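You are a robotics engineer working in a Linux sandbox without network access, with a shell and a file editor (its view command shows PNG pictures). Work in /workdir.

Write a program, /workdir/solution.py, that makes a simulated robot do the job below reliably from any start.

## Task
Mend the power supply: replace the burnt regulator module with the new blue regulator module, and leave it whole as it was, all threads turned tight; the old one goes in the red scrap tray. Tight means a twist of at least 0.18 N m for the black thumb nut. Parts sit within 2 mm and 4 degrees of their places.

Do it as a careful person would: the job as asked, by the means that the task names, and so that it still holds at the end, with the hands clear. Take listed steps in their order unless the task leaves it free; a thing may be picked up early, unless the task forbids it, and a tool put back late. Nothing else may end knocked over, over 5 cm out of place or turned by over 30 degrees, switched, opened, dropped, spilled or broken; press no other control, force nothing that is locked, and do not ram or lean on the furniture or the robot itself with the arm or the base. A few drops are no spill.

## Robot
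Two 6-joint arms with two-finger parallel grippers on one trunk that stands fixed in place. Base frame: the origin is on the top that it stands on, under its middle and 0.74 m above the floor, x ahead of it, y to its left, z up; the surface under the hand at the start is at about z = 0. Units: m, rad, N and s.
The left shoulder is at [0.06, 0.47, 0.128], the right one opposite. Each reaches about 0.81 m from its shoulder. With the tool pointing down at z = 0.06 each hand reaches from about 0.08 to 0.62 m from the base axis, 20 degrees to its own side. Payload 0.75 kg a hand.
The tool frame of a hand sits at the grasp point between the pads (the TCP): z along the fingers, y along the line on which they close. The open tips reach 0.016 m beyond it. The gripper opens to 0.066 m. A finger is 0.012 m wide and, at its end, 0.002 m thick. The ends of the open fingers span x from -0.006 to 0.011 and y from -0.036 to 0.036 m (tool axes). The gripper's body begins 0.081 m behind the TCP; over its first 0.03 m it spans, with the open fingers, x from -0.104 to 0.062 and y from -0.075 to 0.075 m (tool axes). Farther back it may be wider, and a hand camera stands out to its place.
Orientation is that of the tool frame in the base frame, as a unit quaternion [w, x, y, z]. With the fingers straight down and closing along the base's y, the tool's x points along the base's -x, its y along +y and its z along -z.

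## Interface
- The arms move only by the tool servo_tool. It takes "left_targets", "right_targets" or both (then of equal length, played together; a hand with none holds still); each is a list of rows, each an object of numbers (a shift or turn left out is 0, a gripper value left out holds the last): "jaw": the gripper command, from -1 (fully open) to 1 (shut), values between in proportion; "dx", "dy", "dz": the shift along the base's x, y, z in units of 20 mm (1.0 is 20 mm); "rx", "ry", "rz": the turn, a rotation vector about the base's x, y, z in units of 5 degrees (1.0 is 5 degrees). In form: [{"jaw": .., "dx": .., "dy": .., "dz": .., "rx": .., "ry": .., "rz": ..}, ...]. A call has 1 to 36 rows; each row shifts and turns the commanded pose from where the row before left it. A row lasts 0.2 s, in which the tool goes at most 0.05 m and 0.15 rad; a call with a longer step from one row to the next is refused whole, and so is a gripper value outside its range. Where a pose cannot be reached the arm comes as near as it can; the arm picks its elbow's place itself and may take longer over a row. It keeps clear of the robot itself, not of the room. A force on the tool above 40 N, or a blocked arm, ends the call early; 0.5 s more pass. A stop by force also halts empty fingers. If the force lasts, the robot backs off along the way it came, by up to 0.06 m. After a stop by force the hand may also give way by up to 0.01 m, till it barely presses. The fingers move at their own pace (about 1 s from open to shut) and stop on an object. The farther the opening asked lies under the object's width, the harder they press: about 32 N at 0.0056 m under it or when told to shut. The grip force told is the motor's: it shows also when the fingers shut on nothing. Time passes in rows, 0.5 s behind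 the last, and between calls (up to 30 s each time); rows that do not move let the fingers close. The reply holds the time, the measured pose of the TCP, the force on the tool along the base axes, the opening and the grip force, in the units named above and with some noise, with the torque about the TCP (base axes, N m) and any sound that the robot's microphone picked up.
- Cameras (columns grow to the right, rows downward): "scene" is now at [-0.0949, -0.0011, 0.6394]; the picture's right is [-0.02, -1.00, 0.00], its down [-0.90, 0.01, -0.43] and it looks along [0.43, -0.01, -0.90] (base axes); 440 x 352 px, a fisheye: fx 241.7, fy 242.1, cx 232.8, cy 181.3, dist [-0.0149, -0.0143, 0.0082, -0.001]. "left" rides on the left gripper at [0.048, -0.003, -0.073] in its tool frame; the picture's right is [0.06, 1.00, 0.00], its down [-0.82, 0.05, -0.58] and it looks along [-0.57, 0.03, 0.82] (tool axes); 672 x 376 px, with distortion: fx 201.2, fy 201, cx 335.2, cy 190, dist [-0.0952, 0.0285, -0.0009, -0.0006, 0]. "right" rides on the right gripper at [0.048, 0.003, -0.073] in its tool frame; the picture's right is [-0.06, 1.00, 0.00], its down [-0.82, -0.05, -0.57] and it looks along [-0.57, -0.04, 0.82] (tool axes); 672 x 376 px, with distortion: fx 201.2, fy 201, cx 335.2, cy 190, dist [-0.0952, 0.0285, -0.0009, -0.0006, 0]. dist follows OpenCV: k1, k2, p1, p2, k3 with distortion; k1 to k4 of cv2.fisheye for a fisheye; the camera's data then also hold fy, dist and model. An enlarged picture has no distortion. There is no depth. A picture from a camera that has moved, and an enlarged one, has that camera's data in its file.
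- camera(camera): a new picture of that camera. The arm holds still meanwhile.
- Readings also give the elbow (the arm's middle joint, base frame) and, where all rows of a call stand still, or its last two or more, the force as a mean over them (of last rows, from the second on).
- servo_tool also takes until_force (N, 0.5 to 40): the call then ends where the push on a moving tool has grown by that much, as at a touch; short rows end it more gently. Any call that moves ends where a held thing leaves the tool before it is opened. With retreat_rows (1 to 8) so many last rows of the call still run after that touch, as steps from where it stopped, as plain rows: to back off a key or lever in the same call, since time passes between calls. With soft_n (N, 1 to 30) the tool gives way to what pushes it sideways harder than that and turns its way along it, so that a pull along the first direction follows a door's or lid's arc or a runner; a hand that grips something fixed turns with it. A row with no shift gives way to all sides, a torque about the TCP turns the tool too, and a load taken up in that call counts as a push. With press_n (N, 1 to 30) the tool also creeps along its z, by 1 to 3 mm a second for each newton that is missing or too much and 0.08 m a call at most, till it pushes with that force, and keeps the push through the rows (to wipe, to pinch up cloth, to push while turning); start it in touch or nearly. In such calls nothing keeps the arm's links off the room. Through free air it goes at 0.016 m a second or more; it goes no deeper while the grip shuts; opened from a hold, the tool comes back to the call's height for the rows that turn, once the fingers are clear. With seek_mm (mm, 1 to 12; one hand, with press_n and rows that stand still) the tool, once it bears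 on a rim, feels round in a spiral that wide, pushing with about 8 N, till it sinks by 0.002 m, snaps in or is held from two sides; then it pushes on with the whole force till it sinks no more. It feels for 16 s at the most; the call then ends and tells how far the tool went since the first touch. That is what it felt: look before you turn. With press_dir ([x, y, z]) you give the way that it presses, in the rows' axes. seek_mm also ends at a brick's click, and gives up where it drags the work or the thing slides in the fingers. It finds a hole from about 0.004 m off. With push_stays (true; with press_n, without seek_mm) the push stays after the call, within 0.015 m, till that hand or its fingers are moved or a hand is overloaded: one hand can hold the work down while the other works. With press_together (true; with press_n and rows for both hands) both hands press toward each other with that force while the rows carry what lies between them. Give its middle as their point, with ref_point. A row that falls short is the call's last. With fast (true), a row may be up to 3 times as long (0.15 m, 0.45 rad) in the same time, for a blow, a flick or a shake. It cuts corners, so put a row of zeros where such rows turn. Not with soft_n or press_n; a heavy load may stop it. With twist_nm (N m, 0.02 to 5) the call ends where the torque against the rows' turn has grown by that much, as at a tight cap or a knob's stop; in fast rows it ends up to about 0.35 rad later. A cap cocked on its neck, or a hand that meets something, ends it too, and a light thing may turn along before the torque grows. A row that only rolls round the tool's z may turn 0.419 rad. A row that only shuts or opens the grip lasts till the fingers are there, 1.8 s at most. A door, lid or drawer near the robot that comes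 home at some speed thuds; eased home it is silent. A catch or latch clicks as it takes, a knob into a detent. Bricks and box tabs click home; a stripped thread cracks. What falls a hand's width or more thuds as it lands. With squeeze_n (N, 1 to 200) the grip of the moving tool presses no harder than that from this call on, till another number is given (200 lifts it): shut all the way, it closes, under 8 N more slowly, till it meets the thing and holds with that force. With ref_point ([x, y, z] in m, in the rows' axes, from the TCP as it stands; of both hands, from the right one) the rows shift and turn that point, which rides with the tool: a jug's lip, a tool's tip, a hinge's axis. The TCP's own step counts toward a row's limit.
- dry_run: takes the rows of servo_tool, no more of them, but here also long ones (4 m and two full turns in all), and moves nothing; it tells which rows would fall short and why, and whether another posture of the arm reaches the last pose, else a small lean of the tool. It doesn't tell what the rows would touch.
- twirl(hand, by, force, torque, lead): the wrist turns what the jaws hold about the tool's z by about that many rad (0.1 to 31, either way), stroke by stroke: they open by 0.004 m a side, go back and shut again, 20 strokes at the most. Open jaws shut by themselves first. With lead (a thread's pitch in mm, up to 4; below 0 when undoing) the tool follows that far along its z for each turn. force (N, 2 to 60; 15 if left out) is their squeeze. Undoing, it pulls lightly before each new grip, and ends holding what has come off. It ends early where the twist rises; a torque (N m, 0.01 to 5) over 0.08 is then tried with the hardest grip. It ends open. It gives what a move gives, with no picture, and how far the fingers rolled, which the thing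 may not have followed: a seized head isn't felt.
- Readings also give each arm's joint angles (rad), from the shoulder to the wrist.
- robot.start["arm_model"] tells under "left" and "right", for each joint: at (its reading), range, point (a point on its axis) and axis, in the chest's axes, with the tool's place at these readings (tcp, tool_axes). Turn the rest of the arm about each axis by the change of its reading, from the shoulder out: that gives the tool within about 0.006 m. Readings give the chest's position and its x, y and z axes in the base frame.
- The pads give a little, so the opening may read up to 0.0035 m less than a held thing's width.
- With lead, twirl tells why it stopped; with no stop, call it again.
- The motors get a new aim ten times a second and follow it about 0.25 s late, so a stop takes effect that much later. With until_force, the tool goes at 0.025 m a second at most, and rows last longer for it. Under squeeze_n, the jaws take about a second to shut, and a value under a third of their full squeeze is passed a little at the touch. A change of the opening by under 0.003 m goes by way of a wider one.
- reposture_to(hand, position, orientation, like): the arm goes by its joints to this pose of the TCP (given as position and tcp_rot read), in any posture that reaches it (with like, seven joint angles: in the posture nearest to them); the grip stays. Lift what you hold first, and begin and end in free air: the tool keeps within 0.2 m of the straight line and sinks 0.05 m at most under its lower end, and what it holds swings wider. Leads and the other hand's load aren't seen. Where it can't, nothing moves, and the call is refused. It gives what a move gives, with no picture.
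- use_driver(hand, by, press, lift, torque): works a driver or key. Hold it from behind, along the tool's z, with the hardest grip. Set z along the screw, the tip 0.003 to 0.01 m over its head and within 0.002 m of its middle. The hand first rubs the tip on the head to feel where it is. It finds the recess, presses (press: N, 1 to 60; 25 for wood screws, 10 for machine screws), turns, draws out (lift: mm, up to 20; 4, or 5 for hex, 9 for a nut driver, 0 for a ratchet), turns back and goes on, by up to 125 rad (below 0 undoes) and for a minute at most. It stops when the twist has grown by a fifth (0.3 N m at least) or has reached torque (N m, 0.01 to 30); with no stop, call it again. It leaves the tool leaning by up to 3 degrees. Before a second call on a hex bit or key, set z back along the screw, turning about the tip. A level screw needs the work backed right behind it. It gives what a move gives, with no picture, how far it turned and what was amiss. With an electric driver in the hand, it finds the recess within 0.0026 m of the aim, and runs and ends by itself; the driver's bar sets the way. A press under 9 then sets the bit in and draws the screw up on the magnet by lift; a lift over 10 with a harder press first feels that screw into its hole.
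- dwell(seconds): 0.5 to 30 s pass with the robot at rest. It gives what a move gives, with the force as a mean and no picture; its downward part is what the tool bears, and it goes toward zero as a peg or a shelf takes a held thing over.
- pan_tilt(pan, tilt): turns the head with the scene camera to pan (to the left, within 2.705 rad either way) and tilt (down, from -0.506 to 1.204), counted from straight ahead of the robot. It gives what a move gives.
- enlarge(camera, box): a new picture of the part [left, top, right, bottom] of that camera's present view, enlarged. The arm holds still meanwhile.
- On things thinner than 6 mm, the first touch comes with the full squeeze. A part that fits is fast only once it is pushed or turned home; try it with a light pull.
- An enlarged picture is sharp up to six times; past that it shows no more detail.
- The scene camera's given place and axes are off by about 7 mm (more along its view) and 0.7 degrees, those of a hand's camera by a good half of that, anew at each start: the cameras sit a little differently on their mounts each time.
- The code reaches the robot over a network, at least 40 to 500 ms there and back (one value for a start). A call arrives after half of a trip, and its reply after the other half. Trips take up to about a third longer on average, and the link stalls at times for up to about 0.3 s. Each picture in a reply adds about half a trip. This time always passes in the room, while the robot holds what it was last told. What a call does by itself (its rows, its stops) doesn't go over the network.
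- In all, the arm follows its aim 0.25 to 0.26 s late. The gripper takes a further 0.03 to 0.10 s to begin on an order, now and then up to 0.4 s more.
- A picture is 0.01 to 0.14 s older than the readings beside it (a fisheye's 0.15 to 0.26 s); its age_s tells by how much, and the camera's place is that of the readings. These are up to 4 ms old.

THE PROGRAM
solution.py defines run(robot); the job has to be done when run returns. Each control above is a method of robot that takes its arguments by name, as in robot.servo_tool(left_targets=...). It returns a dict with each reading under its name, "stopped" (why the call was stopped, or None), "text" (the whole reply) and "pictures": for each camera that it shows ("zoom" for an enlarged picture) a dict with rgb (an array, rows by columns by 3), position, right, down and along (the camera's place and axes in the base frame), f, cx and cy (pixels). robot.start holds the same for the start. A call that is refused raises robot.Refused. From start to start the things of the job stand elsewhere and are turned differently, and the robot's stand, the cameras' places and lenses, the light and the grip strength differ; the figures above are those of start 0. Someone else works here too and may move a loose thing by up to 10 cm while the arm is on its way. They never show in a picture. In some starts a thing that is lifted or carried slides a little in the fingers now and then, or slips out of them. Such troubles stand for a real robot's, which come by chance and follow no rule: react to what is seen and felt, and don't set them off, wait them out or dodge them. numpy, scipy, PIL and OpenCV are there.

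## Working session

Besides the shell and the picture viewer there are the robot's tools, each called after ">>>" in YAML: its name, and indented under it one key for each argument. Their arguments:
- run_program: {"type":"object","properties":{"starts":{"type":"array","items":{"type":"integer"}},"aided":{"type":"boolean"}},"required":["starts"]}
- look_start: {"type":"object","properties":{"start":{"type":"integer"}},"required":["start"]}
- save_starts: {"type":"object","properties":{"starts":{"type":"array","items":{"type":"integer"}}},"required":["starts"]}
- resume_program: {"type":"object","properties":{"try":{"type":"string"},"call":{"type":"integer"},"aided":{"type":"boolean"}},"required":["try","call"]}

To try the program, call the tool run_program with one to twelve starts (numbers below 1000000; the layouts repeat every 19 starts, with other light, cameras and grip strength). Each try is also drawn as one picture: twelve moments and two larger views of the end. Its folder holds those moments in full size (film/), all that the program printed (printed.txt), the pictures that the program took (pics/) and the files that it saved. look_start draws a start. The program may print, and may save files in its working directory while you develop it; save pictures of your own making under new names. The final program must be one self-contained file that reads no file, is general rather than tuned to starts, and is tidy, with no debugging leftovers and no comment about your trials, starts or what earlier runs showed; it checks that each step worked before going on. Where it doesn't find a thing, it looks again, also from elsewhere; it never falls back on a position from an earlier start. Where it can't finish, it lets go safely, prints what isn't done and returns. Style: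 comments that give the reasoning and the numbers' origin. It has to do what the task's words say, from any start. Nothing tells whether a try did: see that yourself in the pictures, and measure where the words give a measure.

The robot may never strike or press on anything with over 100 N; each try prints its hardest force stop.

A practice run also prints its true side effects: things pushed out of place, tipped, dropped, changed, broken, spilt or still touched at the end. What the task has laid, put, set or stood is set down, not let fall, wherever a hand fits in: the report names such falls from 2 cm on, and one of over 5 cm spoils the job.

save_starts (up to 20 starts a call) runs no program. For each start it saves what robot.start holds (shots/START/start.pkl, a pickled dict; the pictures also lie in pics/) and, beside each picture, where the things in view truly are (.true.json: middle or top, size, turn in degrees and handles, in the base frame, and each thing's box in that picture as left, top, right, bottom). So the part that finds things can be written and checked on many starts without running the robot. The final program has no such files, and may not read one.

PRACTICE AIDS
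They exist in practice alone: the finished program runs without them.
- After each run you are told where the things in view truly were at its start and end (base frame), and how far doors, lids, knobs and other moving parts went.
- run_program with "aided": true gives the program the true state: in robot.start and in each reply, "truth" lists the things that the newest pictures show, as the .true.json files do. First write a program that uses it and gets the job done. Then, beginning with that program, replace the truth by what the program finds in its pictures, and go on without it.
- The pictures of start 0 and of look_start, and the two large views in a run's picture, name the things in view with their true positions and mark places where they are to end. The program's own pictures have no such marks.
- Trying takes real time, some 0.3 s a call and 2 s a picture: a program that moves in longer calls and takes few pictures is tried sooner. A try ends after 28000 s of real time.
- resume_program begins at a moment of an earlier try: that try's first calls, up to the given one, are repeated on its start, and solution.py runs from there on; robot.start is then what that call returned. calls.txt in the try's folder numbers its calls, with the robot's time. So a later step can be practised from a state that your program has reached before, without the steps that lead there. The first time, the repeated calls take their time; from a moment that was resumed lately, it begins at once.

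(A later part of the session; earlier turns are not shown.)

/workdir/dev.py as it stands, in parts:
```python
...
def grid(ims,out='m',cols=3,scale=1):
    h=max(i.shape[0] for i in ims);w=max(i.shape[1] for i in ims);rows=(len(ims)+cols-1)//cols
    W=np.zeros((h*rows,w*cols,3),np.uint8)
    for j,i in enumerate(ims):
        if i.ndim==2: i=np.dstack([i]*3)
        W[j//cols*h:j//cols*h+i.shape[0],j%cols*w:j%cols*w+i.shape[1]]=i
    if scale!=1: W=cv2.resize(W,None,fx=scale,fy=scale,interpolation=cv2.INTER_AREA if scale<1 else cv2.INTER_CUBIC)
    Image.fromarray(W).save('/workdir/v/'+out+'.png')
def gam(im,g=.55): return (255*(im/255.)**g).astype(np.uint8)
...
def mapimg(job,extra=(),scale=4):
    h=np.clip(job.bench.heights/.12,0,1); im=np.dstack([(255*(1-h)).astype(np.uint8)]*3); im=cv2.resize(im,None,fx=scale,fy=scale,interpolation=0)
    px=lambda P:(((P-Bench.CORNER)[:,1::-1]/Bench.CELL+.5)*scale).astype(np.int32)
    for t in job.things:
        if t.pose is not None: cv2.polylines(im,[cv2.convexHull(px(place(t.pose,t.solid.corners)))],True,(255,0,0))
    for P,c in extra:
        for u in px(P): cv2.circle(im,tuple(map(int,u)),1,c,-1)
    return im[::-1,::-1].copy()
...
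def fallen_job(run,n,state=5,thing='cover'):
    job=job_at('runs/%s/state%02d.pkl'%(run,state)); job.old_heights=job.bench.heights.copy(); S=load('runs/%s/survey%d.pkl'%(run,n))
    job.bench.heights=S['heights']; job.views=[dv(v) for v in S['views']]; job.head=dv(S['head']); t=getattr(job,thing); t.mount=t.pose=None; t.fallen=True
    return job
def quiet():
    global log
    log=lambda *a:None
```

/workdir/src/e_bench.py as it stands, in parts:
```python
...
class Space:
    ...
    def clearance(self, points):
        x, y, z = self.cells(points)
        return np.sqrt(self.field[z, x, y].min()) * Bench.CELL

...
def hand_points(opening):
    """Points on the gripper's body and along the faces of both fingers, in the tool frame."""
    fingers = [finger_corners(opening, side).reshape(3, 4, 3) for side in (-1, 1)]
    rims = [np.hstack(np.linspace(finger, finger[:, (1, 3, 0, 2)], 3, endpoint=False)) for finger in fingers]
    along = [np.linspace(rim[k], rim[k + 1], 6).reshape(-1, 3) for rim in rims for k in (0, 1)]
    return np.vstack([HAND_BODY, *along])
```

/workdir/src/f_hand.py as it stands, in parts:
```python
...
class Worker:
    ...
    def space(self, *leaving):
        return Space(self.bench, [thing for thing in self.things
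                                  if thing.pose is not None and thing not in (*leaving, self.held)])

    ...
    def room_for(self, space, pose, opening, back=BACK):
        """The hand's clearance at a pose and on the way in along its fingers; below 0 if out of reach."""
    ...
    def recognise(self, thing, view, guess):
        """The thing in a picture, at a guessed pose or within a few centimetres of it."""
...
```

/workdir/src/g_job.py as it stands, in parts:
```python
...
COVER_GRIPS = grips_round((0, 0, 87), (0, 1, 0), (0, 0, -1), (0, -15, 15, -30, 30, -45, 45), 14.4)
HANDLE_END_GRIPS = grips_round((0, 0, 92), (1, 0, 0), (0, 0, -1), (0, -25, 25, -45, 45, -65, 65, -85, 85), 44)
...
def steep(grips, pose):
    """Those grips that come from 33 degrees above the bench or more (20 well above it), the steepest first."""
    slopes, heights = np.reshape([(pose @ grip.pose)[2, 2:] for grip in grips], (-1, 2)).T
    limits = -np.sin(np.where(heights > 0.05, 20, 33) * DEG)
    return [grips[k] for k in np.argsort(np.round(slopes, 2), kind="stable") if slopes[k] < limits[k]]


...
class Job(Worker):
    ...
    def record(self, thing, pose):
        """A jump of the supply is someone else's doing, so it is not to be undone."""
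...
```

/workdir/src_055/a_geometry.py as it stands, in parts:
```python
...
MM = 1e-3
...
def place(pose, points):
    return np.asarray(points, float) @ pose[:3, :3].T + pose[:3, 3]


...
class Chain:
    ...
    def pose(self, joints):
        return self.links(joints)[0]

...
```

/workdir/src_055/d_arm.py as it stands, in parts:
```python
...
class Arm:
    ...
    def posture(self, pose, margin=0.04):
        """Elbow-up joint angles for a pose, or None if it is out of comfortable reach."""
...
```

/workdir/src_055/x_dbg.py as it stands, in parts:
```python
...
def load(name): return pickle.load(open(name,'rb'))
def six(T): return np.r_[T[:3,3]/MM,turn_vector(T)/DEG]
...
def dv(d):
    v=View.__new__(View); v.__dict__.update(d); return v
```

>>> run_program:
  starts: [21,22,23,35,44,45,46,47]
  aided: true

```text
start 21: the program ran to its end; ended at 5671 s after 1320 calls; force stops 0; side effects: psu burnt was dropped, not set down; picture: runs/057_start21/film.png
truly, at the start (base frame, m): power supply chassis middle [0.298, 0.164, 0.042], turned -100.0 degrees; power supply cover middle [0.298, 0.164, 0.053], turned -100.0 degrees; blue regulator module middle [0.184, 0.231, 0.01], turned 20.0 degrees; black thumb nut middle [0.308, 0.221, 0.079], turned -100.0 degrees; black thumb nut middle [0.288, 0.107, 0.079], turned -100.0 degrees; red scrap tray top [0.279, 0.355, 0.004], turned 77.0 degrees; red scrap tray middle [0.279, 0.355, 0.014], turned -103.0 degrees; power supply leaflet middle [0.529, 0.312, 0.133], turned -75.0 degrees; holding bar middle [0.24, -0.323, 0.018], turned -90.0 degrees; pink bar rest middle [0.24, -0.323, 0.007], turned -90.0 degrees; pink module holder middle [0.185, 0.365, 0.011], turned -90.0 degrees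; computer leaflet middle [0.514, -0.198, 0.133], turned -90.0 degrees; spacer sleeve middle [0.352, 0.022, 0.046], turned 90.0 degrees; green blade fuse middle [0.352, -0.072, 0.024], turned -90.0 degrees
truly, at the end (base frame, m): power supply chassis middle [0.297, 0.165, 0.042], turned -100.0 degrees; power supply cover middle [-0.048, 0.159, 0.044], turned -9.0 degrees; blue regulator module middle [0.093, 0.176, 0.018], turned -59.0 degrees; black thumb nut middle [0.374, 0.292, 0.007], turned -60.0 degrees; black thumb nut middle [0.172, 0.115, 0.007], turned -113.0 degrees; burnt regulator module middle [0.269, 0.536, 0.018], turned -11.0 degrees; red scrap tray top [0.279, 0.355, 0.004], turned 77.0 degrees; serial card middle [0.198, -0.027, 0.044], turned -90.0 degrees; processor card middle [0.23, -0.027, 0.044], turned -90.0 degrees; video card middle [0.166, -0.027, 0.044], turned -90.0 degrees; sound card middle [0.262, -0.027, 0.044], turned -90.0 degrees; memory card middle [0.134, -0.027, 0.044], turned -90.0 degrees; pink card holder middle [0.215, -0.027, 0.018], turned -90.0 degrees; program card middle [0.294, -0.027, 0.044], turned -90.0 degrees; spacer sleeve middle [0.352, 0.022, 0.046], turned 90.0 degrees; spacer sleeve middle [0.352, -0.024, 0.046], turned 90.0 degrees
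looking for the new module again
trouble: the burnt module slipped out of the fingers
looking for the burnt module again
looking for the burnt module again
looking for the burnt module again
trouble: the burnt module cannot be found
looking for the burnt module again
looking for the burnt module again
trouble: the burnt module cannot be found
looking for the burnt module again
looking for the burnt module again
trouble: the burnt module cannot be found
looking for the burnt module again
looking for the burnt module again
trouble: the burnt module cannot be found
looking for the burnt module again
looking for the burnt module again
trouble: the burnt module cannot be found
FAILED 6 put the burnt module in the scrap tray 1320 Trouble('gave up')

start 22: the program ran to its end; ended at 1190 s after 763 calls; force stops 0; side effects: none; picture: runs/057_start22/film.png
truly, at the start (base frame, m): power supply chassis middle [0.254, 0.08, 0.042], turned -64.0 degrees; power supply cover middle [0.254, 0.08, 0.053], turned -64.0 degrees; blue regulator module middle [0.407, 0.017, 0.01], turned -5.0 degrees; black thumb nut middle [0.229, 0.132, 0.079], turned -64.0 degrees; black thumb nut middle [0.279, 0.027, 0.079], turned -64.0 degrees; red scrap tray top [0.427, 0.232, 0.004], turned 79.0 degrees; holding bar middle [0.34, -0.423, 0.018], turned -90.0 degrees; pink bar rest middle [0.34, -0.423, 0.007], turned -90.0 degrees; computer leaflet middle [0.614, -0.298, 0.133], turned -90.0 degrees; pink module holder middle [0.285, 0.265, 0.011], turned -90.0 degrees; green blade fuse middle [0.452, -0.172, 0.024], turned -90.0 degrees; red scrap tray middle [0.427, 0.232, 0.014], turned -101.0 degrees; program card middle [0.394, -0.127, 0.044], turned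 -90.0 degrees; sound card middle [0.362, -0.127, 0.044], turned -90.0 degrees; processor card middle [0.33, -0.127, 0.044], turned -90.0 degrees; spacer sleeve middle [0.452, -0.124, 0.046], turned 90.0 degrees
truly, at the end (base frame, m): power supply chassis middle [0.254, 0.083, 0.042], turned -87.0 degrees; power supply cover middle [0.378, 0.189, 0.056], turned -50.0 degrees; blue regulator module middle [0.26, 0.055, 0.042], turned -87.0 degrees; black thumb nut middle [0.418, 0.384, 0.007], turned -44.0 degrees; black thumb nut middle [0.121, 0.102, 0.007], turned -100.0 degrees; burnt regulator module middle [0.441, 0.232, 0.022], turned 173.0 degrees; red scrap tray top [0.433, 0.238, 0.004], turned 78.0 degrees; red scrap tray middle [0.433, 0.238, 0.014], turned -102.0 degrees; pink module holder middle [0.285, 0.265, 0.011], turned -90.0 degrees; holding bar middle [0.34, -0.423, 0.018], turned -90.0 degrees; power supply leaflet middle [0.6, 0.206, 0.133], turned -92.0 degrees; pink bar rest middle [0.34, -0.423, 0.007], turned -90.0 degrees; spacer sleeve middle [0.452, -0.078, 0.046], turned 90.0 degrees; video card middle [0.266, -0.127, 0.044], turned -90.0 degrees; serial card middle [0.298, -0.127, 0.044], turned -90.0 degrees; sound card middle [0.362, -0.127, 0.044], turned -90.0 degrees
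looking for the new module again
trouble: the cover slipped out of the fingers
looking for the cover again
trouble: there is no room to turn the cover
trouble: there is no room to turn the cover
trouble: there is no room to turn the cover
trouble: there is no room to turn the cover
trouble: there is no room to turn the cover
FAILED 8 put the cover on 763 Trouble('gave up')

start 23: the program ran to its end; ended at 1574 s after 883 calls; force stops 0; side effects: none; picture: runs/057_start23/film.png
truly, at the start (base frame, m): power supply chassis middle [0.262, 0.079, 0.042], turned -67.0 degrees; power supply cover middle [0.262, 0.079, 0.053], turned -67.0 degrees; blue regulator module middle [0.398, 0.037, 0.01], turned -116.0 degrees; black thumb nut middle [0.239, 0.132, 0.079], turned -67.0 degrees; black thumb nut middle [0.285, 0.025, 0.079], turned -67.0 degrees; red scrap tray top [0.405, 0.245, 0.004], turned -22.0 degrees; holding bar middle [0.34, -0.423, 0.018], turned -90.0 degrees; pink bar rest middle [0.34, -0.423, 0.007], turned -90.0 degrees; computer leaflet middle [0.614, -0.298, 0.133], turned -90.0 degrees; pink module holder middle [0.285, 0.265, 0.011], turned -90.0 degrees; red scrap tray middle [0.405, 0.245, 0.014], turned 158.0 degrees; green blade fuse middle [0.452, -0.172, 0.024], turned -90.0 degrees; program card middle [0.394, -0.127, 0.044], turned -90.0 degrees; sound card middle [0.362, -0.127, 0.044], turned -90.0 degrees; processor card middle [0.33, -0.127, 0.044], turned -90.0 degrees; power supply leaflet middle [0.581, 0.287, 0.133], turned -89.0 degrees
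truly, at the end (base frame, m): power supply chassis middle [0.263, 0.08, 0.042], turned -64.0 degrees; power supply cover middle [0.264, 0.08, 0.053], turned -64.0 degrees; blue regulator module middle [0.28, 0.057, 0.042], turned -64.0 degrees; black thumb nut middle [0.238, 0.132, 0.079], turned 43.0 degrees; black thumb nut middle [0.289, 0.028, 0.079], turned -44.0 degrees; burnt regulator module middle [0.404, 0.23, 0.022], turned 161.0 degrees; red scrap tray top [0.405, 0.245, 0.004], turned -22.0 degrees; pink module holder middle [0.285, 0.265, 0.011], turned -90.0 degrees; red scrap tray middle [0.405, 0.245, 0.014], turned 158.0 degrees; holding bar middle [0.34, -0.423, 0.018], turned -90.0 degrees; pink bar rest middle [0.34, -0.423, 0.007], turned -90.0 degrees; power supply leaflet middle [0.581, 0.287, 0.133], turned -89.0 degrees; spacer sleeve middle [0.452, -0.078, 0.046], turned 90.0 degrees; serial card middle [0.298, -0.127, 0.044], turned -90.0 degrees; processor card middle [0.33, -0.127, 0.044], turned -90.0 degrees; video card middle [0.266, -0.127, 0.044], turned -90.0 degrees
trouble: the cover slipped out of the fingers
looking for the cover again
a thumb nut is tightened to 0.31 N m
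a thumb nut is tightened to 0.27 N m

start 35: the program ran to its end; ended at 1535 s after 993 calls; force stops 0; side effects: none; picture: runs/057_start35/film.png
truly, at the start (base frame, m): power supply chassis middle [0.211, 0.09, 0.042], turned -105.0 degrees; power supply cover middle [0.211, 0.09, 0.053], turned -105.0 degrees; blue regulator module middle [0.363, 0.157, 0.01], turned -150.0 degrees; black thumb nut middle [0.227, 0.146, 0.079], turned -105.0 degrees; black thumb nut middle [0.196, 0.034, 0.079], turned -105.0 degrees; red scrap tray top [0.381, 0.288, 0.004], turned 103.0 degrees; sound card middle [0.312, -0.127, 0.044], turned -90.0 degrees; processor card middle [0.28, -0.127, 0.044], turned -90.0 degrees; program card middle [0.344, -0.127, 0.044], turned -90.0 degrees; serial card middle [0.248, -0.127, 0.044], turned -90.0 degrees; spacer sleeve middle [0.402, -0.077, 0.046], turned 90.0 degrees; video card middle [0.216, -0.127, 0.044], turned -90.0 degrees; spacer sleeve middle [0.402, -0.123, 0.046], turned 90.0 degrees; memory card middle [0.184, -0.127, 0.044], turned -90.0 degrees; red scrap tray middle [0.381, 0.288, 0.014], turned -77.0 degrees; pink card holder middle [0.265, -0.127, 0.018], turned -90.0 degrees
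truly, at the end (base frame, m): power supply chassis middle [0.203, 0.102, 0.042], turned -107.0 degrees; power supply cover middle [0.203, 0.102, 0.053], turned -107.0 degrees; blue regulator module middle [0.2, 0.074, 0.041], turned -107.0 degrees; black thumb nut middle [0.22, 0.157, 0.079], turned 3.0 degrees; black thumb nut middle [0.187, 0.046, 0.079], turned -35.0 degrees; burnt regulator module middle [0.378, 0.283, 0.022], turned 149.0 degrees; red scrap tray top [0.381, 0.288, 0.004], turned 103.0 degrees; pink module holder middle [0.235, 0.266, 0.011], turned -90.0 degrees; red scrap tray middle [0.381, 0.288, 0.014], turned -77.0 degrees; holding bar middle [0.29, -0.422, 0.018], turned -90.0 degrees; pink bar rest middle [0.29, -0.422, 0.007], turned -90.0 degrees; power supply leaflet middle [0.577, 0.258, 0.133], turned -87.0 degrees; spacer sleeve middle [0.402, -0.077, 0.046], turned 90.0 degrees; computer leaflet middle [0.564, -0.297, 0.133], turned -90.0 degrees; sound card middle [0.312, -0.127, 0.044], turned -90.0 degrees; processor card middle [0.28, -0.127, 0.044], turned -90.0 degrees
trouble: the cover slipped out of the fingers
looking for the cover again
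trouble: the cover slipped out of the fingers
looking for the cover again
trouble: the cover slipped out of the fingers
looking for the cover again
a thumb nut is tightened to 0.33 N m
a thumb nut is tightened to 0.39 N m

start 44: the program ran to its end; ended at 1673 s after 961 calls; force stops 0; side effects: none; picture: runs/057_start44/film.png
truly, at the start (base frame, m): power supply chassis middle [0.261, 0.032, 0.042], turned -92.0 degrees; power supply cover middle [0.261, 0.032, 0.053], turned -92.0 degrees; blue regulator module middle [0.27, 0.183, 0.01], turned 144.0 degrees; black thumb nut middle [0.263, 0.09, 0.079], turned -92.0 degrees; black thumb nut middle [0.26, -0.026, 0.079], turned -92.0 degrees; red scrap tray top [0.389, 0.247, 0.004], turned 19.0 degrees; serial card middle [0.298, -0.127, 0.044], turned -90.0 degrees; video card middle [0.266, -0.127, 0.044], turned -90.0 degrees; processor card middle [0.33, -0.127, 0.044], turned -90.0 degrees; memory card middle [0.234, -0.127, 0.044], turned -90.0 degrees; pink module holder middle [0.285, 0.265, 0.011], turned -90.0 degrees; sound card middle [0.362, -0.127, 0.044], turned -90.0 degrees; red scrap tray middle [0.389, 0.247, 0.014], turned -161.0 degrees; program card middle [0.394, -0.127, 0.044], turned -90.0 degrees; pink card holder middle [0.315, -0.127, 0.018], turned -90.0 degrees; power supply leaflet middle [0.568, 0.278, 0.133], turned -91.0 degrees
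truly, at the end (base frame, m): power supply chassis middle [0.256, 0.043, 0.042], turned -96.0 degrees; power supply cover middle [0.256, 0.042, 0.053], turned -96.0 degrees; blue regulator module middle [0.258, 0.015, 0.041], turned -96.0 degrees; black thumb nut middle [0.262, 0.1, 0.079], turned 133.0 degrees; black thumb nut middle [0.249, -0.015, 0.079], turned -60.0 degrees; burnt regulator module middle [0.38, 0.235, 0.022], turned 165.0 degrees; red scrap tray top [0.389, 0.248, 0.004], turned 19.0 degrees; pink module holder middle [0.285, 0.265, 0.011], turned -90.0 degrees; red scrap tray middle [0.389, 0.248, 0.014], turned -161.0 degrees; holding bar middle [0.34, -0.423, 0.018], turned -90.0 degrees; pink bar rest middle [0.34, -0.423, 0.007], turned -90.0 degrees; power supply leaflet middle [0.568, 0.278, 0.133], turned -91.0 degrees; spacer sleeve middle [0.452, -0.078, 0.046], turned 90.0 degrees; video card middle [0.266, -0.127, 0.044], turned -90.0 degrees; serial card middle [0.298, -0.127, 0.044], turned -90.0 degrees; memory card middle [0.234, -0.127, 0.044], turned -90.0 degrees
trouble: the cover slipped out of the fingers
looking for the cover again
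trouble: the cover slipped out of the fingers
looking for the cover again
a thumb nut is tightened to 0.31 N m
a thumb nut is tightened to 0.32 N m

start 45: the program ran to its end; ended at 1355 s after 805 calls; force stops 0; side effects: none; picture: runs/057_start45/film.png
truly, at the start (base frame, m): power supply chassis middle [0.206, 0.076, 0.042], turned -94.0 degrees; power supply cover middle [0.206, 0.076, 0.053], turned -94.0 degrees; blue regulator module middle [0.244, 0.376, 0.01], turned 157.0 degrees; black thumb nut middle [0.211, 0.134, 0.079], turned -94.0 degrees; black thumb nut middle [0.202, 0.018, 0.079], turned -94.0 degrees; red scrap tray top [0.389, 0.232, 0.004], turned 10.0 degrees; holding bar middle [0.29, -0.423, 0.018], turned -90.0 degrees; pink bar rest middle [0.29, -0.423, 0.007], turned -90.0 degrees; computer leaflet middle [0.564, -0.298, 0.133], turned -90.0 degrees; pink module holder middle [0.235, 0.265, 0.011], turned -90.0 degrees; red scrap tray middle [0.389, 0.232, 0.014], turned -170.0 degrees; green blade fuse middle [0.402, -0.172, 0.024], turned -90.0 degrees; program card middle [0.344, -0.127, 0.044], turned -90.0 degrees; spacer sleeve middle [0.402, -0.124, 0.046], turned 90.0 degrees; sound card middle [0.312, -0.127, 0.044], turned -90.0 degrees; pink peg holder middle [0.402, -0.128, 0.013], turned -90.0 degrees
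truly, at the end (base frame, m): power supply chassis middle [0.201, 0.086, 0.042], turned -94.0 degrees; power supply cover middle [0.202, 0.086, 0.053], turned -94.0 degrees; blue regulator module middle [0.204, 0.058, 0.041], turned -94.0 degrees; black thumb nut middle [0.206, 0.144, 0.079], turned 44.0 degrees; black thumb nut middle [0.197, 0.028, 0.079], turned -26.0 degrees; burnt regulator module middle [0.396, 0.221, 0.022], turned -162.0 degrees; red scrap tray top [0.389, 0.232, 0.004], turned 10.0 degrees; red scrap tray middle [0.389, 0.232, 0.014], turned -170.0 degrees; pink module holder middle [0.235, 0.265, 0.011], turned -90.0 degrees; holding bar middle [0.29, -0.423, 0.018], turned -90.0 degrees; pink bar rest middle [0.29, -0.423, 0.007], turned -90.0 degrees; power supply leaflet middle [0.599, 0.202, 0.133], turned -91.0 degrees; spacer sleeve middle [0.402, -0.078, 0.046], turned 90.0 degrees; computer leaflet middle [0.564, -0.298, 0.133], turned -90.0 degrees; processor card middle [0.28, -0.127, 0.044], turned -90.0 degrees; serial card middle [0.248, -0.127, 0.044], turned -90.0 degrees
trouble: the cover slipped out of the fingers
looking for the cover again
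a thumb nut is tightened to 0.30 N m
looking for a thumb nut again
a thumb nut is tightened to 0.27 N m

start 46: the program ran to its end; ended at 1587 s after 957 calls; force stops 0; side effects: none; picture: runs/057_start46/film.png
truly, at the start (base frame, m): power supply chassis middle [0.324, 0.06, 0.042], turned -80.0 degrees; power supply cover middle [0.324, 0.06, 0.053], turned -80.0 degrees; blue regulator module middle [0.199, 0.243, 0.01], turned -176.0 degrees; black thumb nut middle [0.314, 0.117, 0.079], turned -80.0 degrees; black thumb nut middle [0.333, 0.003, 0.079], turned -80.0 degrees; red scrap tray top [0.4, 0.259, 0.004], turned 128.0 degrees; serial card middle [0.298, -0.127, 0.044], turned -90.0 degrees; video card middle [0.266, -0.127, 0.044], turned -90.0 degrees; processor card middle [0.33, -0.127, 0.044], turned -90.0 degrees; memory card middle [0.234, -0.127, 0.044], turned -90.0 degrees; sound card middle [0.362, -0.127, 0.044], turned -90.0 degrees; program card middle [0.394, -0.127, 0.044], turned -90.0 degrees; pink card holder middle [0.315, -0.127, 0.018], turned -90.0 degrees; spacer sleeve middle [0.452, -0.077, 0.046], turned 90.0 degrees; spacer sleeve middle [0.452, -0.123, 0.046], turned 90.0 degrees; pink module holder middle [0.285, 0.266, 0.011], turned -90.0 degrees
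truly, at the end (base frame, m): power supply chassis middle [0.327, 0.075, 0.042], turned -88.0 degrees; power supply cover middle [0.327, 0.074, 0.053], turned -88.0 degrees; blue regulator module middle [0.333, 0.047, 0.042], turned -88.0 degrees; black thumb nut middle [0.324, 0.133, 0.079], turned 73.0 degrees; black thumb nut middle [0.329, 0.017, 0.079], turned 15.0 degrees; burnt regulator module middle [0.404, 0.257, 0.014], turned -64.0 degrees; red scrap tray top [0.4, 0.26, 0.004], turned 127.0 degrees; pink module holder middle [0.285, 0.266, 0.011], turned -90.0 degrees; red scrap tray middle [0.4, 0.26, 0.014], turned -53.0 degrees; holding bar middle [0.34, -0.422, 0.018], turned -90.0 degrees; pink bar rest middle [0.34, -0.422, 0.007], turned -90.0 degrees; spacer sleeve middle [0.452, -0.077, 0.046], turned 90.0 degrees; power supply leaflet middle [0.638, 0.165, 0.133], turned -99.0 degrees; serial card middle [0.298, -0.127, 0.044], turned -90.0 degrees; processor card middle [0.33, -0.127, 0.044], turned -90.0 degrees; video card middle [0.266, -0.127, 0.044], turned -90.0 degrees
trouble: the cover slipped out of the fingers
looking for the cover again
a thumb nut is tightened to 0.29 N m
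trouble: a thumb nut is not where it was
a thumb nut is tightened to 0.38 N m

start 47: the program ran to its end; ended at 1415 s after 808 calls; force stops 0; side effects: none; picture: runs/057_start47/film.png
truly, at the start (base frame, m): power supply chassis middle [0.273, 0.078, 0.042], turned -121.0 degrees; power supply cover middle [0.273, 0.078, 0.053], turned -121.0 degrees; blue regulator module middle [0.288, 0.363, 0.01], turned 128.0 degrees; black thumb nut middle [0.303, 0.128, 0.079], turned -121.0 degrees; black thumb nut middle [0.244, 0.028, 0.079], turned -121.0 degrees; red scrap tray top [0.398, 0.317, 0.004], turned 78.0 degrees; serial card middle [0.298, -0.127, 0.044], turned -90.0 degrees; video card middle [0.266, -0.127, 0.044], turned -90.0 degrees; processor card middle [0.33, -0.127, 0.044], turned -90.0 degrees; memory card middle [0.234, -0.127, 0.044], turned -90.0 degrees; sound card middle [0.362, -0.127, 0.044], turned -90.0 degrees; program card middle [0.394, -0.127, 0.044], turned -90.0 degrees; pink card holder middle [0.315, -0.127, 0.018], turned -90.0 degrees; spacer sleeve middle [0.452, -0.077, 0.046], turned 90.0 degrees; spacer sleeve middle [0.452, -0.123, 0.046], turned 90.0 degrees; green blade fuse middle [0.452, -0.171, 0.024], turned -90.0 degrees
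truly, at the end (base frame, m): power supply chassis middle [0.261, 0.087, 0.042], turned -124.0 degrees; power supply cover middle [0.261, 0.087, 0.053], turned -124.0 degrees; blue regulator module middle [0.25, 0.062, 0.041], turned -123.0 degrees; black thumb nut middle [0.293, 0.135, 0.079], turned -82.0 degrees; black thumb nut middle [0.229, 0.039, 0.079], turned -55.0 degrees; burnt regulator module middle [0.39, 0.323, 0.022], turned 49.0 degrees; red scrap tray top [0.399, 0.316, 0.004], turned 78.0 degrees; pink module holder middle [0.285, 0.266, 0.011], turned -90.0 degrees; red scrap tray middle [0.399, 0.316, 0.014], turned -102.0 degrees; holding bar middle [0.34, -0.422, 0.018], turned -90.0 degrees; pink bar rest middle [0.34, -0.422, 0.007], turned -90.0 degrees; spacer sleeve middle [0.452, -0.077, 0.046], turned 90.0 degrees; power supply leaflet middle [0.649, 0.195, 0.133], turned -91.0 degrees; serial card middle [0.298, -0.127, 0.044], turned -90.0 degrees; processor card middle [0.33, -0.127, 0.044], turned -90.0 degrees; video card middle [0.266, -0.127, 0.044], turned -90.0 degrees
trouble: the cover slipped out of the fingers
looking for the cover again
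a thumb nut is tightened to 0.32 N m
a thumb nut is tightened to 0.35 N m
```

```bash
cd /workdir; ./S 057 150; ./M 057_start22 690 770 170
```

```text
## 057_start21
[444] !! servo_tool [heard: pop] 
[448] !! servo_tool [heard: thud] 
[450] TROUBLE the burnt module slipped out of the fingers 7 [line 2059, in scrap_old_module, ti, line 1210, in travel, soluti, line 2391, in go, solut
[653] TROUBLE the burnt module cannot be found 3 [line 2043, in scrap_old_module, ti, line 1389, in locate]
[821] TROUBLE the burnt module cannot be found 3 [line 2043, in scrap_old_module, ti, line 1389, in locate]
[986] TROUBLE the burnt module cannot be found 3 [line 2043, in scrap_old_module, ti, line 1389, in locate]
[1151] TROUBLE the burnt module cannot be found 3 [line 2043, in scrap_old_module, ti, line 1389, in locate]
[1320] TROUBLE the burnt module cannot be found 3 [line 2043, in scrap_old_module, ti, line 1389, in locate]
## 057_start22
[456] !! servo_tool [heard: pop] 
[679] !! servo_tool [heard: snap] 
[710] TROUBLE the cover slipped out of the fingers 7 [y, line 2130, in put_cover_on, ti, line 1210, in travel, soluti, line 2391, in go, soluti, line 
[751] TROUBLE there is no room to turn the cover 4 [y, line 2119, in put_cover_on, ti, line 1868, in settle, i, line 1825, in arrange]
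[754] TROUBLE there is no room to turn the cover 4 [y, line 2119, in put_cover_on, ti, line 1868, in settle, i, line 1825, in arrange]
[757] TROUBLE there is no room to turn the cover 4 [y, line 2119, in put_cover_on, ti, line 1868, in settle, i, line 1825, in arrange]
[760] TROUBLE there is no room to turn the cover 4 [y, line 2119, in put_cover_on, ti, line 1868, in settle, i, line 1825, in arrange]
[763] TROUBLE there is no room to turn the cover 4 [y, line 2119, in put_cover_on, ti, line 1868, in settle, i, line 1825, in arrange]
## 057_start23
[371] !! servo_tool [heard: thud] 
[373] TROUBLE the cover slipped out of the fingers 11 [.py, line 2024, in lift_cover, ti, line 1868, in settle, i, line 1816, in arrange, n.py, line 1
[447] !! servo_tool [heard: pop] 
[525] !! servo_tool [heard: snap] 
[675] !! servo_tool [] stopped in row 30 (left hand): the torque grew by the amount asked; th
[813] !! servo_tool [] stopped in row 28 (left hand): the torque grew by the amount asked; th
[883] ===== end 1573.6 cpu 71.7556
## 057_start35
[370] !! servo_tool [] stopped in row 9 (left hand): the held thing left the tool; the comman
[371] TROUBLE the cover slipped out of the fingers 7 [.py, line 2023, in lift_cover, luti, line 1230, in move, soluti, line 2391, in go, soluti, line 
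[467] !! servo_tool [heard: pop] 
[543] !! servo_tool [heard: snap] 
[572] TROUBLE the cover slipped out of the fingers 7 [y, line 2130, in put_cover_on, ti, line 1210, in travel, soluti, line 2391, in go, soluti, line 
[624] TROUBLE the cover slipped out of the fingers 11 [y, line 2119, in put_cover_on, ti, line 1868, in settle, i, line 1829, in arrange, luti, line 1
[843] !! servo_tool [] stopped in row 30 (left hand): the torque grew by the amount asked; th
[958] !! servo_tool [] stopped in row 32 (left hand): the torque grew by the amount asked; th
[993] ===== end 1535.2 cpu 86.7306
## 057_start44
[404] !! servo_tool [heard: pop] 
[474] !! servo_tool [heard: snap] 
[502] TROUBLE the cover slipped out of the fingers 7 [y, line 2130, in put_cover_on, ti, line 1210, in travel, soluti, line 2391, in go, soluti, line 
[585] !! servo_tool [] stopped in row 8 (left hand): the held thing left the tool; the comman
[586] TROUBLE the cover slipped out of the fingers 7 [y, line 2130, in put_cover_on, ti, line 1210, in travel, soluti, line 2391, in go, soluti, line 
[824] !! servo_tool [] stopped in row 33 (left hand): the torque grew by the amount asked; th
[932] !! servo_tool [] stopped in row 33 (left hand): the torque grew by the amount asked; th
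[961] ===== end 1672.5 cpu 94.3962
## 057_start45
[311] !! servo_tool [heard: thud] 
[313] TROUBLE the cover slipped out of the fingers 11 [.py, line 2024, in lift_cover, ti, line 1868, in settle, i, line 1816, in arrange, n.py, line 1
[388] !! servo_tool [heard: pop] 
[457] !! servo_tool [heard: snap] 
[612] !! servo_tool [] stopped in row 29 (left hand): the torque grew by the amount asked; th
[769] !! servo_tool [] stopped in row 32 (left hand): the torque grew by the amount asked; th
[805] ===== end 1355.0 cpu 70.7468
## 057_start46
[400] !! servo_tool [heard: pop] 
[492] !! servo_tool [heard: snap] 
[523] TROUBLE the cover slipped out of the fingers 7 [y, line 2130, in put_cover_on, ti, line 1210, in travel, soluti, line 2391, in go, soluti, line 
[725] !! servo_tool [] stopped in row 32 (left hand): the torque grew by the amount asked; th
[756] !! servo_tool [] stopped in row 36 (left hand): the torque grew by the amount asked; th
[859] TROUBLE a thumb nut is not where it was 4 [, line 2237, in <lambda>, .py, line 2189, in fasten_nut, .py, line 1968, in regrip_nut]
[925] !! servo_tool [] stopped in row 26 (left hand): the torque grew by the amount asked; th
[957] ===== end 1587.2 cpu 81.5176
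## 057_start47
[346] !! servo_tool [heard: thud] 
[348] TROUBLE the cover slipped out of the fingers 11 [.py, line 2024, in lift_cover, ti, line 1868, in settle, i, line 1816, in arrange, n.py, line 1
[417] !! servo_tool [heard: pop] 
[492] !! servo_tool [heard: snap] 
[666] !! servo_tool [] stopped in row 34 (left hand): the torque grew by the amount asked; th
[772] !! servo_tool [] stopped in row 32 (left hand): the torque grew by the amount asked; th
[808] ===== end 1415.3 cpu 67.9688
[690] fit cover (312, 312, [ 0.3 , 0.2 , -0.17, -0.01, 0.2 , -0.04]))
[690] truth the cover [300.96 420.4 43.4 ] off [ 3.96 -2.6 -0.6 ] yaw -88.0
[693] fit the chassis 773 0.9 0.86 [-0.07 0.16 0.02 -0.01 0.13 -0.04]
[693] truth the chassis [253.73 79.94 41.59] off [-0.27 -3.06 -0.41] yaw -87.0
[698] fit cover (188, 188, [-0.01, -0.13, 0.17, 0.06, -0.18, 0. ]))
[698] truth the cover [300.79 420.21 43.57] off [ 3.79 -2.79 -0.43] yaw -88.0
[702] at [ 0.1 -0.01 -0.41 -0.05 0.28 0.52]
[704] grasp the cover 0.0133 33.4
[707] fit cover (158, 158, [-0.08, -0.33, -0.47, 0.13, -0.06, 0.07]))
[707] in hand the cover [-1.07 -0.26 -1.34 -0.26 0.09 0.46]
[707] truth the cover [297.95 420.42 82.61] off [ 2.95 -2.58 -1.39] yaw -88.0
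[708] DROP at row 15 [278.35 112.56 214.72]
[710] TROUBLE the cover slipped out of the fingers 7 [y, line 2130, in put_cover_on, ti, line 1210, in travel, soluti, line 2391, in go, soluti, line 1227, in go, uti, li
[748] survey 10
[751] fit cover (545, 589, [-0.25, -0.46, -1.69, 1.4 , -1.64, 0.05])) x7
[751] truth the cover [378.89 184.85 55.37] off [ 0.89 -4.15 -0.63] yaw -50.0
[751] TROUBLE there is no room to turn the cover 4 [y, line 2119, in put_cover_on, ti, line 1868, in settle, i, line 1825, in arrange]
[754] fit cover (548, 588, [ 0. , 0.23, -0.22, 0.08, 0.14, 0.05]))
[754] truth the cover [378.81 185.15 55.1 ] off [ 0.81 -3.85 -0.9 ] yaw -50.0
[754] TROUBLE there is no room to turn the cover 4 [y, line 2119, in put_cover_on, ti, line 1868, in settle, i, line 1825, in arrange]
[757] fit cover (544, 587, [-0.13, -0.03, -0.07, -0.04, -0. , -0.02]))
[757] truth the cover [378.69 185.09 55.02] off [ 0.69 -3.91 -0.98] yaw -50.0
[757] TROUBLE there is no room to turn the cover 4 [y, line 2119, in put_cover_on, ti, line 1868, in settle, i, line 1825, in arrange]
[760] fit cover (543, 588, [ 0.21, -0.07, 0.12, -0.02, -0.02, -0. ]))
[760] truth the cover [378.91 185. 55.13] off [ 0.91 -4. -0.87] yaw -50.0
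[760] TROUBLE there is no room to turn the cover 4 [y, line 2119, in put_cover_on, ti, line 1868, in settle, i, line 1825, in arrange]
[763] fit cover (546, 588, [ 0.01, -0.21, 0.24, 0.02, 0. , -0.03]))
[763] truth the cover [378.94 184.78 55.38] off [ 0.94 -4.22 -0.62] yaw -50.0
[763] TROUBLE there is no room to turn the cover 4 [y, line 2119, in put_cover_on, ti, line 1868, in settle, i, line 1825, in arrange]
[763] Traceback (most recent call last):
 File soluti, line 2368, in run
 if not job.perform(step): raise Trouble(gave up)
 ^^^^^^^^^^^^^^^^^^^^^^^^
<run_path>.Trouble: gave up
```

```bash
cd /workdir && python3 - <<'E'
from dev import *
ims=[np.array(Image.open('runs/057_start22/film/'+sorted(os.listdir('runs/057_start22/film'))[-1]).convert('RGB').resize((672,378)))]
ims.append(gam(np.array(Image.open('runs/057_start22/f0763_0.jpg')),.7))
ims.append(np.array(Image.open('runs/057_start21/film/'+sorted(os.listdir('runs/057_start21/film'))[-1]).convert('RGB').resize((672,378))))
S=load(sorted(glob.glob('runs/057_start21/survey*.pkl'))[-1]); ims.append(gam(dv(S['views'][9]).rgb,.7))
grid(ims,cols=2)
E
./M 057_start21 444 520 150 | grep -v "fit the burnt" | head -40; ls runs/057_start21/survey*
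```

```text
[444] !! servo_tool [heard: pop] 
[447] in hand the burnt module [ 1.75 -0.08 -0.18 0.78 0.29 -0.17]
[447] truth the burnt module [310.46 140.12 87.68] off [ 7.46 5.12 -1.32] yaw -100.0
[448] !! servo_tool [heard: thud] 
[448] DROP at row 12 [290.66 344.98 179.82]
[450] TROUBLE the burnt module slipped out of the fingers 7 [line 2059, in scrap_old_module, ti, line 1210, in travel, soluti, line 2391, in go, solut
[455] fit the scrap tray 295 0.82 0.93 [ 0.15 0.51 -0.05 0.03 -0.01 0.15]
[455] truth the scrap tray [283.36 360.84 13.85] off [ 4.36 5.84 -0.15] yaw -103.0
[458] fit the scrap tray 307 0.86 0.93 [-0.17 0.06 0.01 0.02 -0.08 0.01]
[458] truth the scrap tray [283.17 360.89 13.86] off [ 4.17 5.89 -0.14] yaw -103.0
[460] in tray 0 [0.59 0.75 0.93]
[496] survey 10
[517] candidate the burnt module 0.81 [195.18 102.8 18.19]
runs/057_start21/survey1061.pkl
runs/057_start21/survey1124.pkl
runs/057_start21/survey1222.pkl
runs/057_start21/survey1289.pkl
runs/057_start21/survey150.pkl
runs/057_start21/survey496.pkl
runs/057_start21/survey559.pkl
runs/057_start21/survey622.pkl
runs/057_start21/survey67.pkl
runs/057_start21/survey727.pkl
runs/057_start21/survey794.pkl
runs/057_start21/survey896.pkl
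runs/057_start21/survey959.pkl
```

View /workdir/v/m.png

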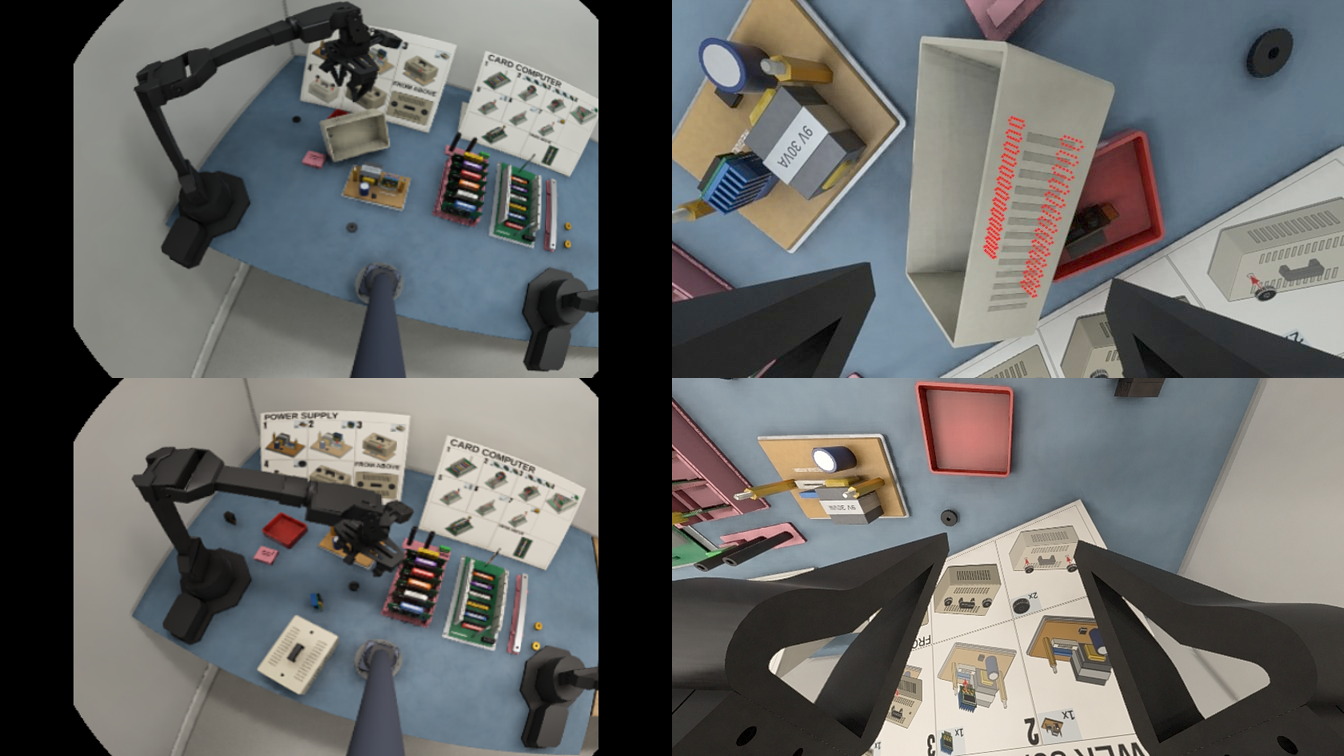

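```bash
cd /workdir && cat t40.py | head -30; cat > t53.py <<'E'
from dev import *
quiet()
job=fallen_job('057_start22',748,8); c=job.cover
d=load('runs/057_start22/v0763.pkl'); v=dv(d['view']); fit=job.recognise(c,v,d['pose']); job.record(c,fit.pose); print(six(c.pose))
grips=COVER_GRIPS+HANDLE_END_GRIPS; space=job.space(c)
for g in steep(grips,c.pose):
    T=c.pose@g.pose; q=job.arm.posture(T)
    print(grips.index(g),T[:3,2],T[:3,3]/MM,round(job.room_for(space,T,g.opening)/MM,1),'space',space.clearance(place(T,hand_points(g.opening))),q)
g=steep(grips,c.pose)[0]
grid([mapimg(job,[(place(c.pose@g.pose,hand_points(g.opening)),(0,160,0))],4)],cols=1)
E
python3 t53.py; ./M 057_start46 715 875 150 | grep -v "truth" | head -70
```

```text
from dev import *
import time
quiet()
run='054_start14'; job=fallen_job(run,421); job.fixtures=job_at('runs/%s/state01.pkl'%run).bench.heights; t=job.cover; g=next(job.candidates(t)); ims=[]
for k in (481,484):
    v=dv(load('runs/%s/v%04d.pkl'%(run,k))['view']); T=t.tumbles(v,place(g,t.solid.middle))
    for P in T[:3]: ims.append(draw(v,P,t.solid.edges(v,P),col=(255,0,0)))
    print([(round(TOP_VENTS.facing(v,P),2),round(SIDE_VENTS.facing(v,P),2)) for P in T])
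grid(ims,scale=.7)
for s,n in ((2,348),(3,448),(16,405),(14,421)):
    run='054_start%d'%s; job=fallen_job(run,n); t=job.cover; P=load('data/side_%s.pkl'%run); job.record(t,P); sp=job.space(t); grips=COVER_GRIPS+HANDLE_END_GRIPS
    print(s,[(grips.index(g),round(job.room_for(sp,t.pose@g.pose,g.opening)*1e3)) for g in steep(grips,t.pose)])
    t0=time.time()
    for ends in (list(itertools.islice(p,40)) for p in job.poses_aside(t,grips[0],sp)):
        m=job.next_move(t,grips,ends,sp); print(len(ends),m and (grips.index(m[0]),six(m[1])),time.time()-t0)
        if m: break
[ 343.35  155.47   81.01 -109.89   52.12  -30.41]
30 [-0.43 -0.35 -0.83] [407.53 208.28  46.55] 4.0 space 0.004 [ 0.41  0.56  1.5   0.53  1.41 -2.21]
31 [-0.43 -0.35 -0.83] [412.01 211.96  42.63] 0.0 space 0.0 [0.4  0.57 1.49 0.53 1.41 0.92]
26 [-0.63 -0.51 -0.59] [410.11 210.4   45.01] 0.0 space 0.0 [ 0.32  0.72  1.38  0.75  1.65 -2.32]
27 [-0.63 -0.51 -0.59] [413.27 213.02  39.34] 0.0 space 0.0 [0.31 0.74 1.37 0.75 1.65 0.81]
[716] grasp a thumb nut 0.0236 21.8
[721] fit a thumb nut 111 0.91 0.63 [-0.16 -0.31 -0.61 -0.01 0. -0. ]
[721] nut 3.2077 [-1.35 -0.3 -7.43 1.68 1.43 -0.32]
[724] grasp a thumb nut 0.0234 22.7
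[725] !! servo_tool [] stopped in row 32 (left hand): the torque grew by the amount asked; th
[730] fit a thumb nut 108 0.89 0.65 [-3.09 0.76 -0.96 -0.01 0. 0. ]
[730] nut 2.2509 [-1.05 0.3 -0.98 2.88 1.67 -0.29]
[732] grasp a thumb nut 0.023 22.2
[737] fit a thumb nut 102 0.88 0.65 [-2.49 0.59 -1. -0.01 0.01 0. ]
[737] nut 1.2529 [ 1.41 -0.88 2.46 2.66 1.48 -0.12]
[740] grasp a thumb nut 0.0239 22.9
[745] fit a thumb nut 111 0.95 0.65 [-0.57 0.16 -1.07 -0.02 -0.01 -0. ]
[745] nut 0.1782 [ 1.15 -1.46 3.61 2.64 1.46 -0.13]
[748] grasp a thumb nut 0.0237 22.4
[753] fit a thumb nut 96 0.83 0.68 [ 0.52 -1.08 0.58 0. -0. 0. ]
[753] nut 0.7548 [0.67 0.26 0.69 2.63 1.74 0.1 ]
[755] grasp a thumb nut 0.0239 22.3
[756] !! servo_tool [] stopped in row 36 (left hand): the torque grew by the amount asked; th
[761] fit a thumb nut 107 0.88 0.87 [-0.12 1.53 -1.51 -0. 0.01 0. ]
[761] nut -0.7421 [-1.93 1.17 5.23 2.95 1.36 -0.19]
[769] grasp a thumb nut 0.0233 32.5
[786] fit cover (312, 312, [-3.64, 2.24, 0.47, 0.65, 0.18, -2.64]))
[786] ===== 10 fasten the second nut 1274.5 cpu 76.1862
[789] fit a thumb nut 88 0.81 0.93 [ 0.45 -0.09 -0.01 -0.01 -0.01 6.57]
[793] fit a thumb nut 102 0.85 0.91 [-0.36 -0.35 0.02 0.03 -0.01 0.86]
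[797] at [ 0.8 0.92 1.89 -0.22 0.3 -0.19]
[798] at [ 0.47 1.72 0.3 -0.22 0.31 -0.2 ]
[800] grasp a thumb nut 0.0227 22.3
[803] fit a thumb nut 59 0.71 0.89 [ 0.49 -0.03 -0.55 -1.01 0.83 0.04]
[803] in hand a thumb nut [-0.1 -0.11 0.71 0.33 1.18 -0.13]
[806] fit cover (177, 177, [-0.82, -0.72, -0.03, -0.34, 0.19, 0.02]))
[809] stud 0.5 [-1.37 0.03 0. -0. -0. 0. ]
[812] fit a thumb nut 59 0.72 0.89 [-0.09 0.07 0.14 -0.17 1.08 -0.07]
[812] in hand a thumb nut [-0.17 -0.43 0.57 -0.75 1.08 -0.04]
[813] hover 0.0 0.0 [-0.26 0.5 15.16 -0.03 0.21 -0.12]
[828] fit a thumb nut 59 0.71 0.9 [-0.15 0.09 -0.11 0.14 0.57 -0.04]
[828] in hand a thumb nut [-0.19 -0.49 0.67 -1.26 0.8 0.01]
[829] hover 0.0 0.0 [ 0.39 -1.21 18.47 -0.06 -0.17 0.16]
[844] fit a thumb nut 19 0.19 0.6 [ 0. 0.73 0.92 -1.72 -1.3 0.37] x19
[844] in hand a thumb nut [-6.34 -0.25 5.79 -1.52 11.42 0.04]
[845] hover 0.0 0.0 [ 1.6 0.31 17. -0.03 -0.25 0.14]
[859] fit a thumb nut 18 0.2 0.48 [0.68 1.22 1.65 0.01 0.03 0. ] x10
[859] TROUBLE a thumb nut is not where it was 4 [, line 2237, in <lambda>, .py, line 2189, in fasten_nut, .py, line 1968, in regrip_nut]
[863] fit cover (309, 309, [10.81, 10.4 , 0.19, 0.2 , -0.36, -5.38]))
[868] fit cover (202, 202, [-0.75, 0.85, -0.19, 0.34, -0.04, 0.07]))
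[873] at [-0.17 -0.25 1.22 -0.4 -0.05 -0.07]
```

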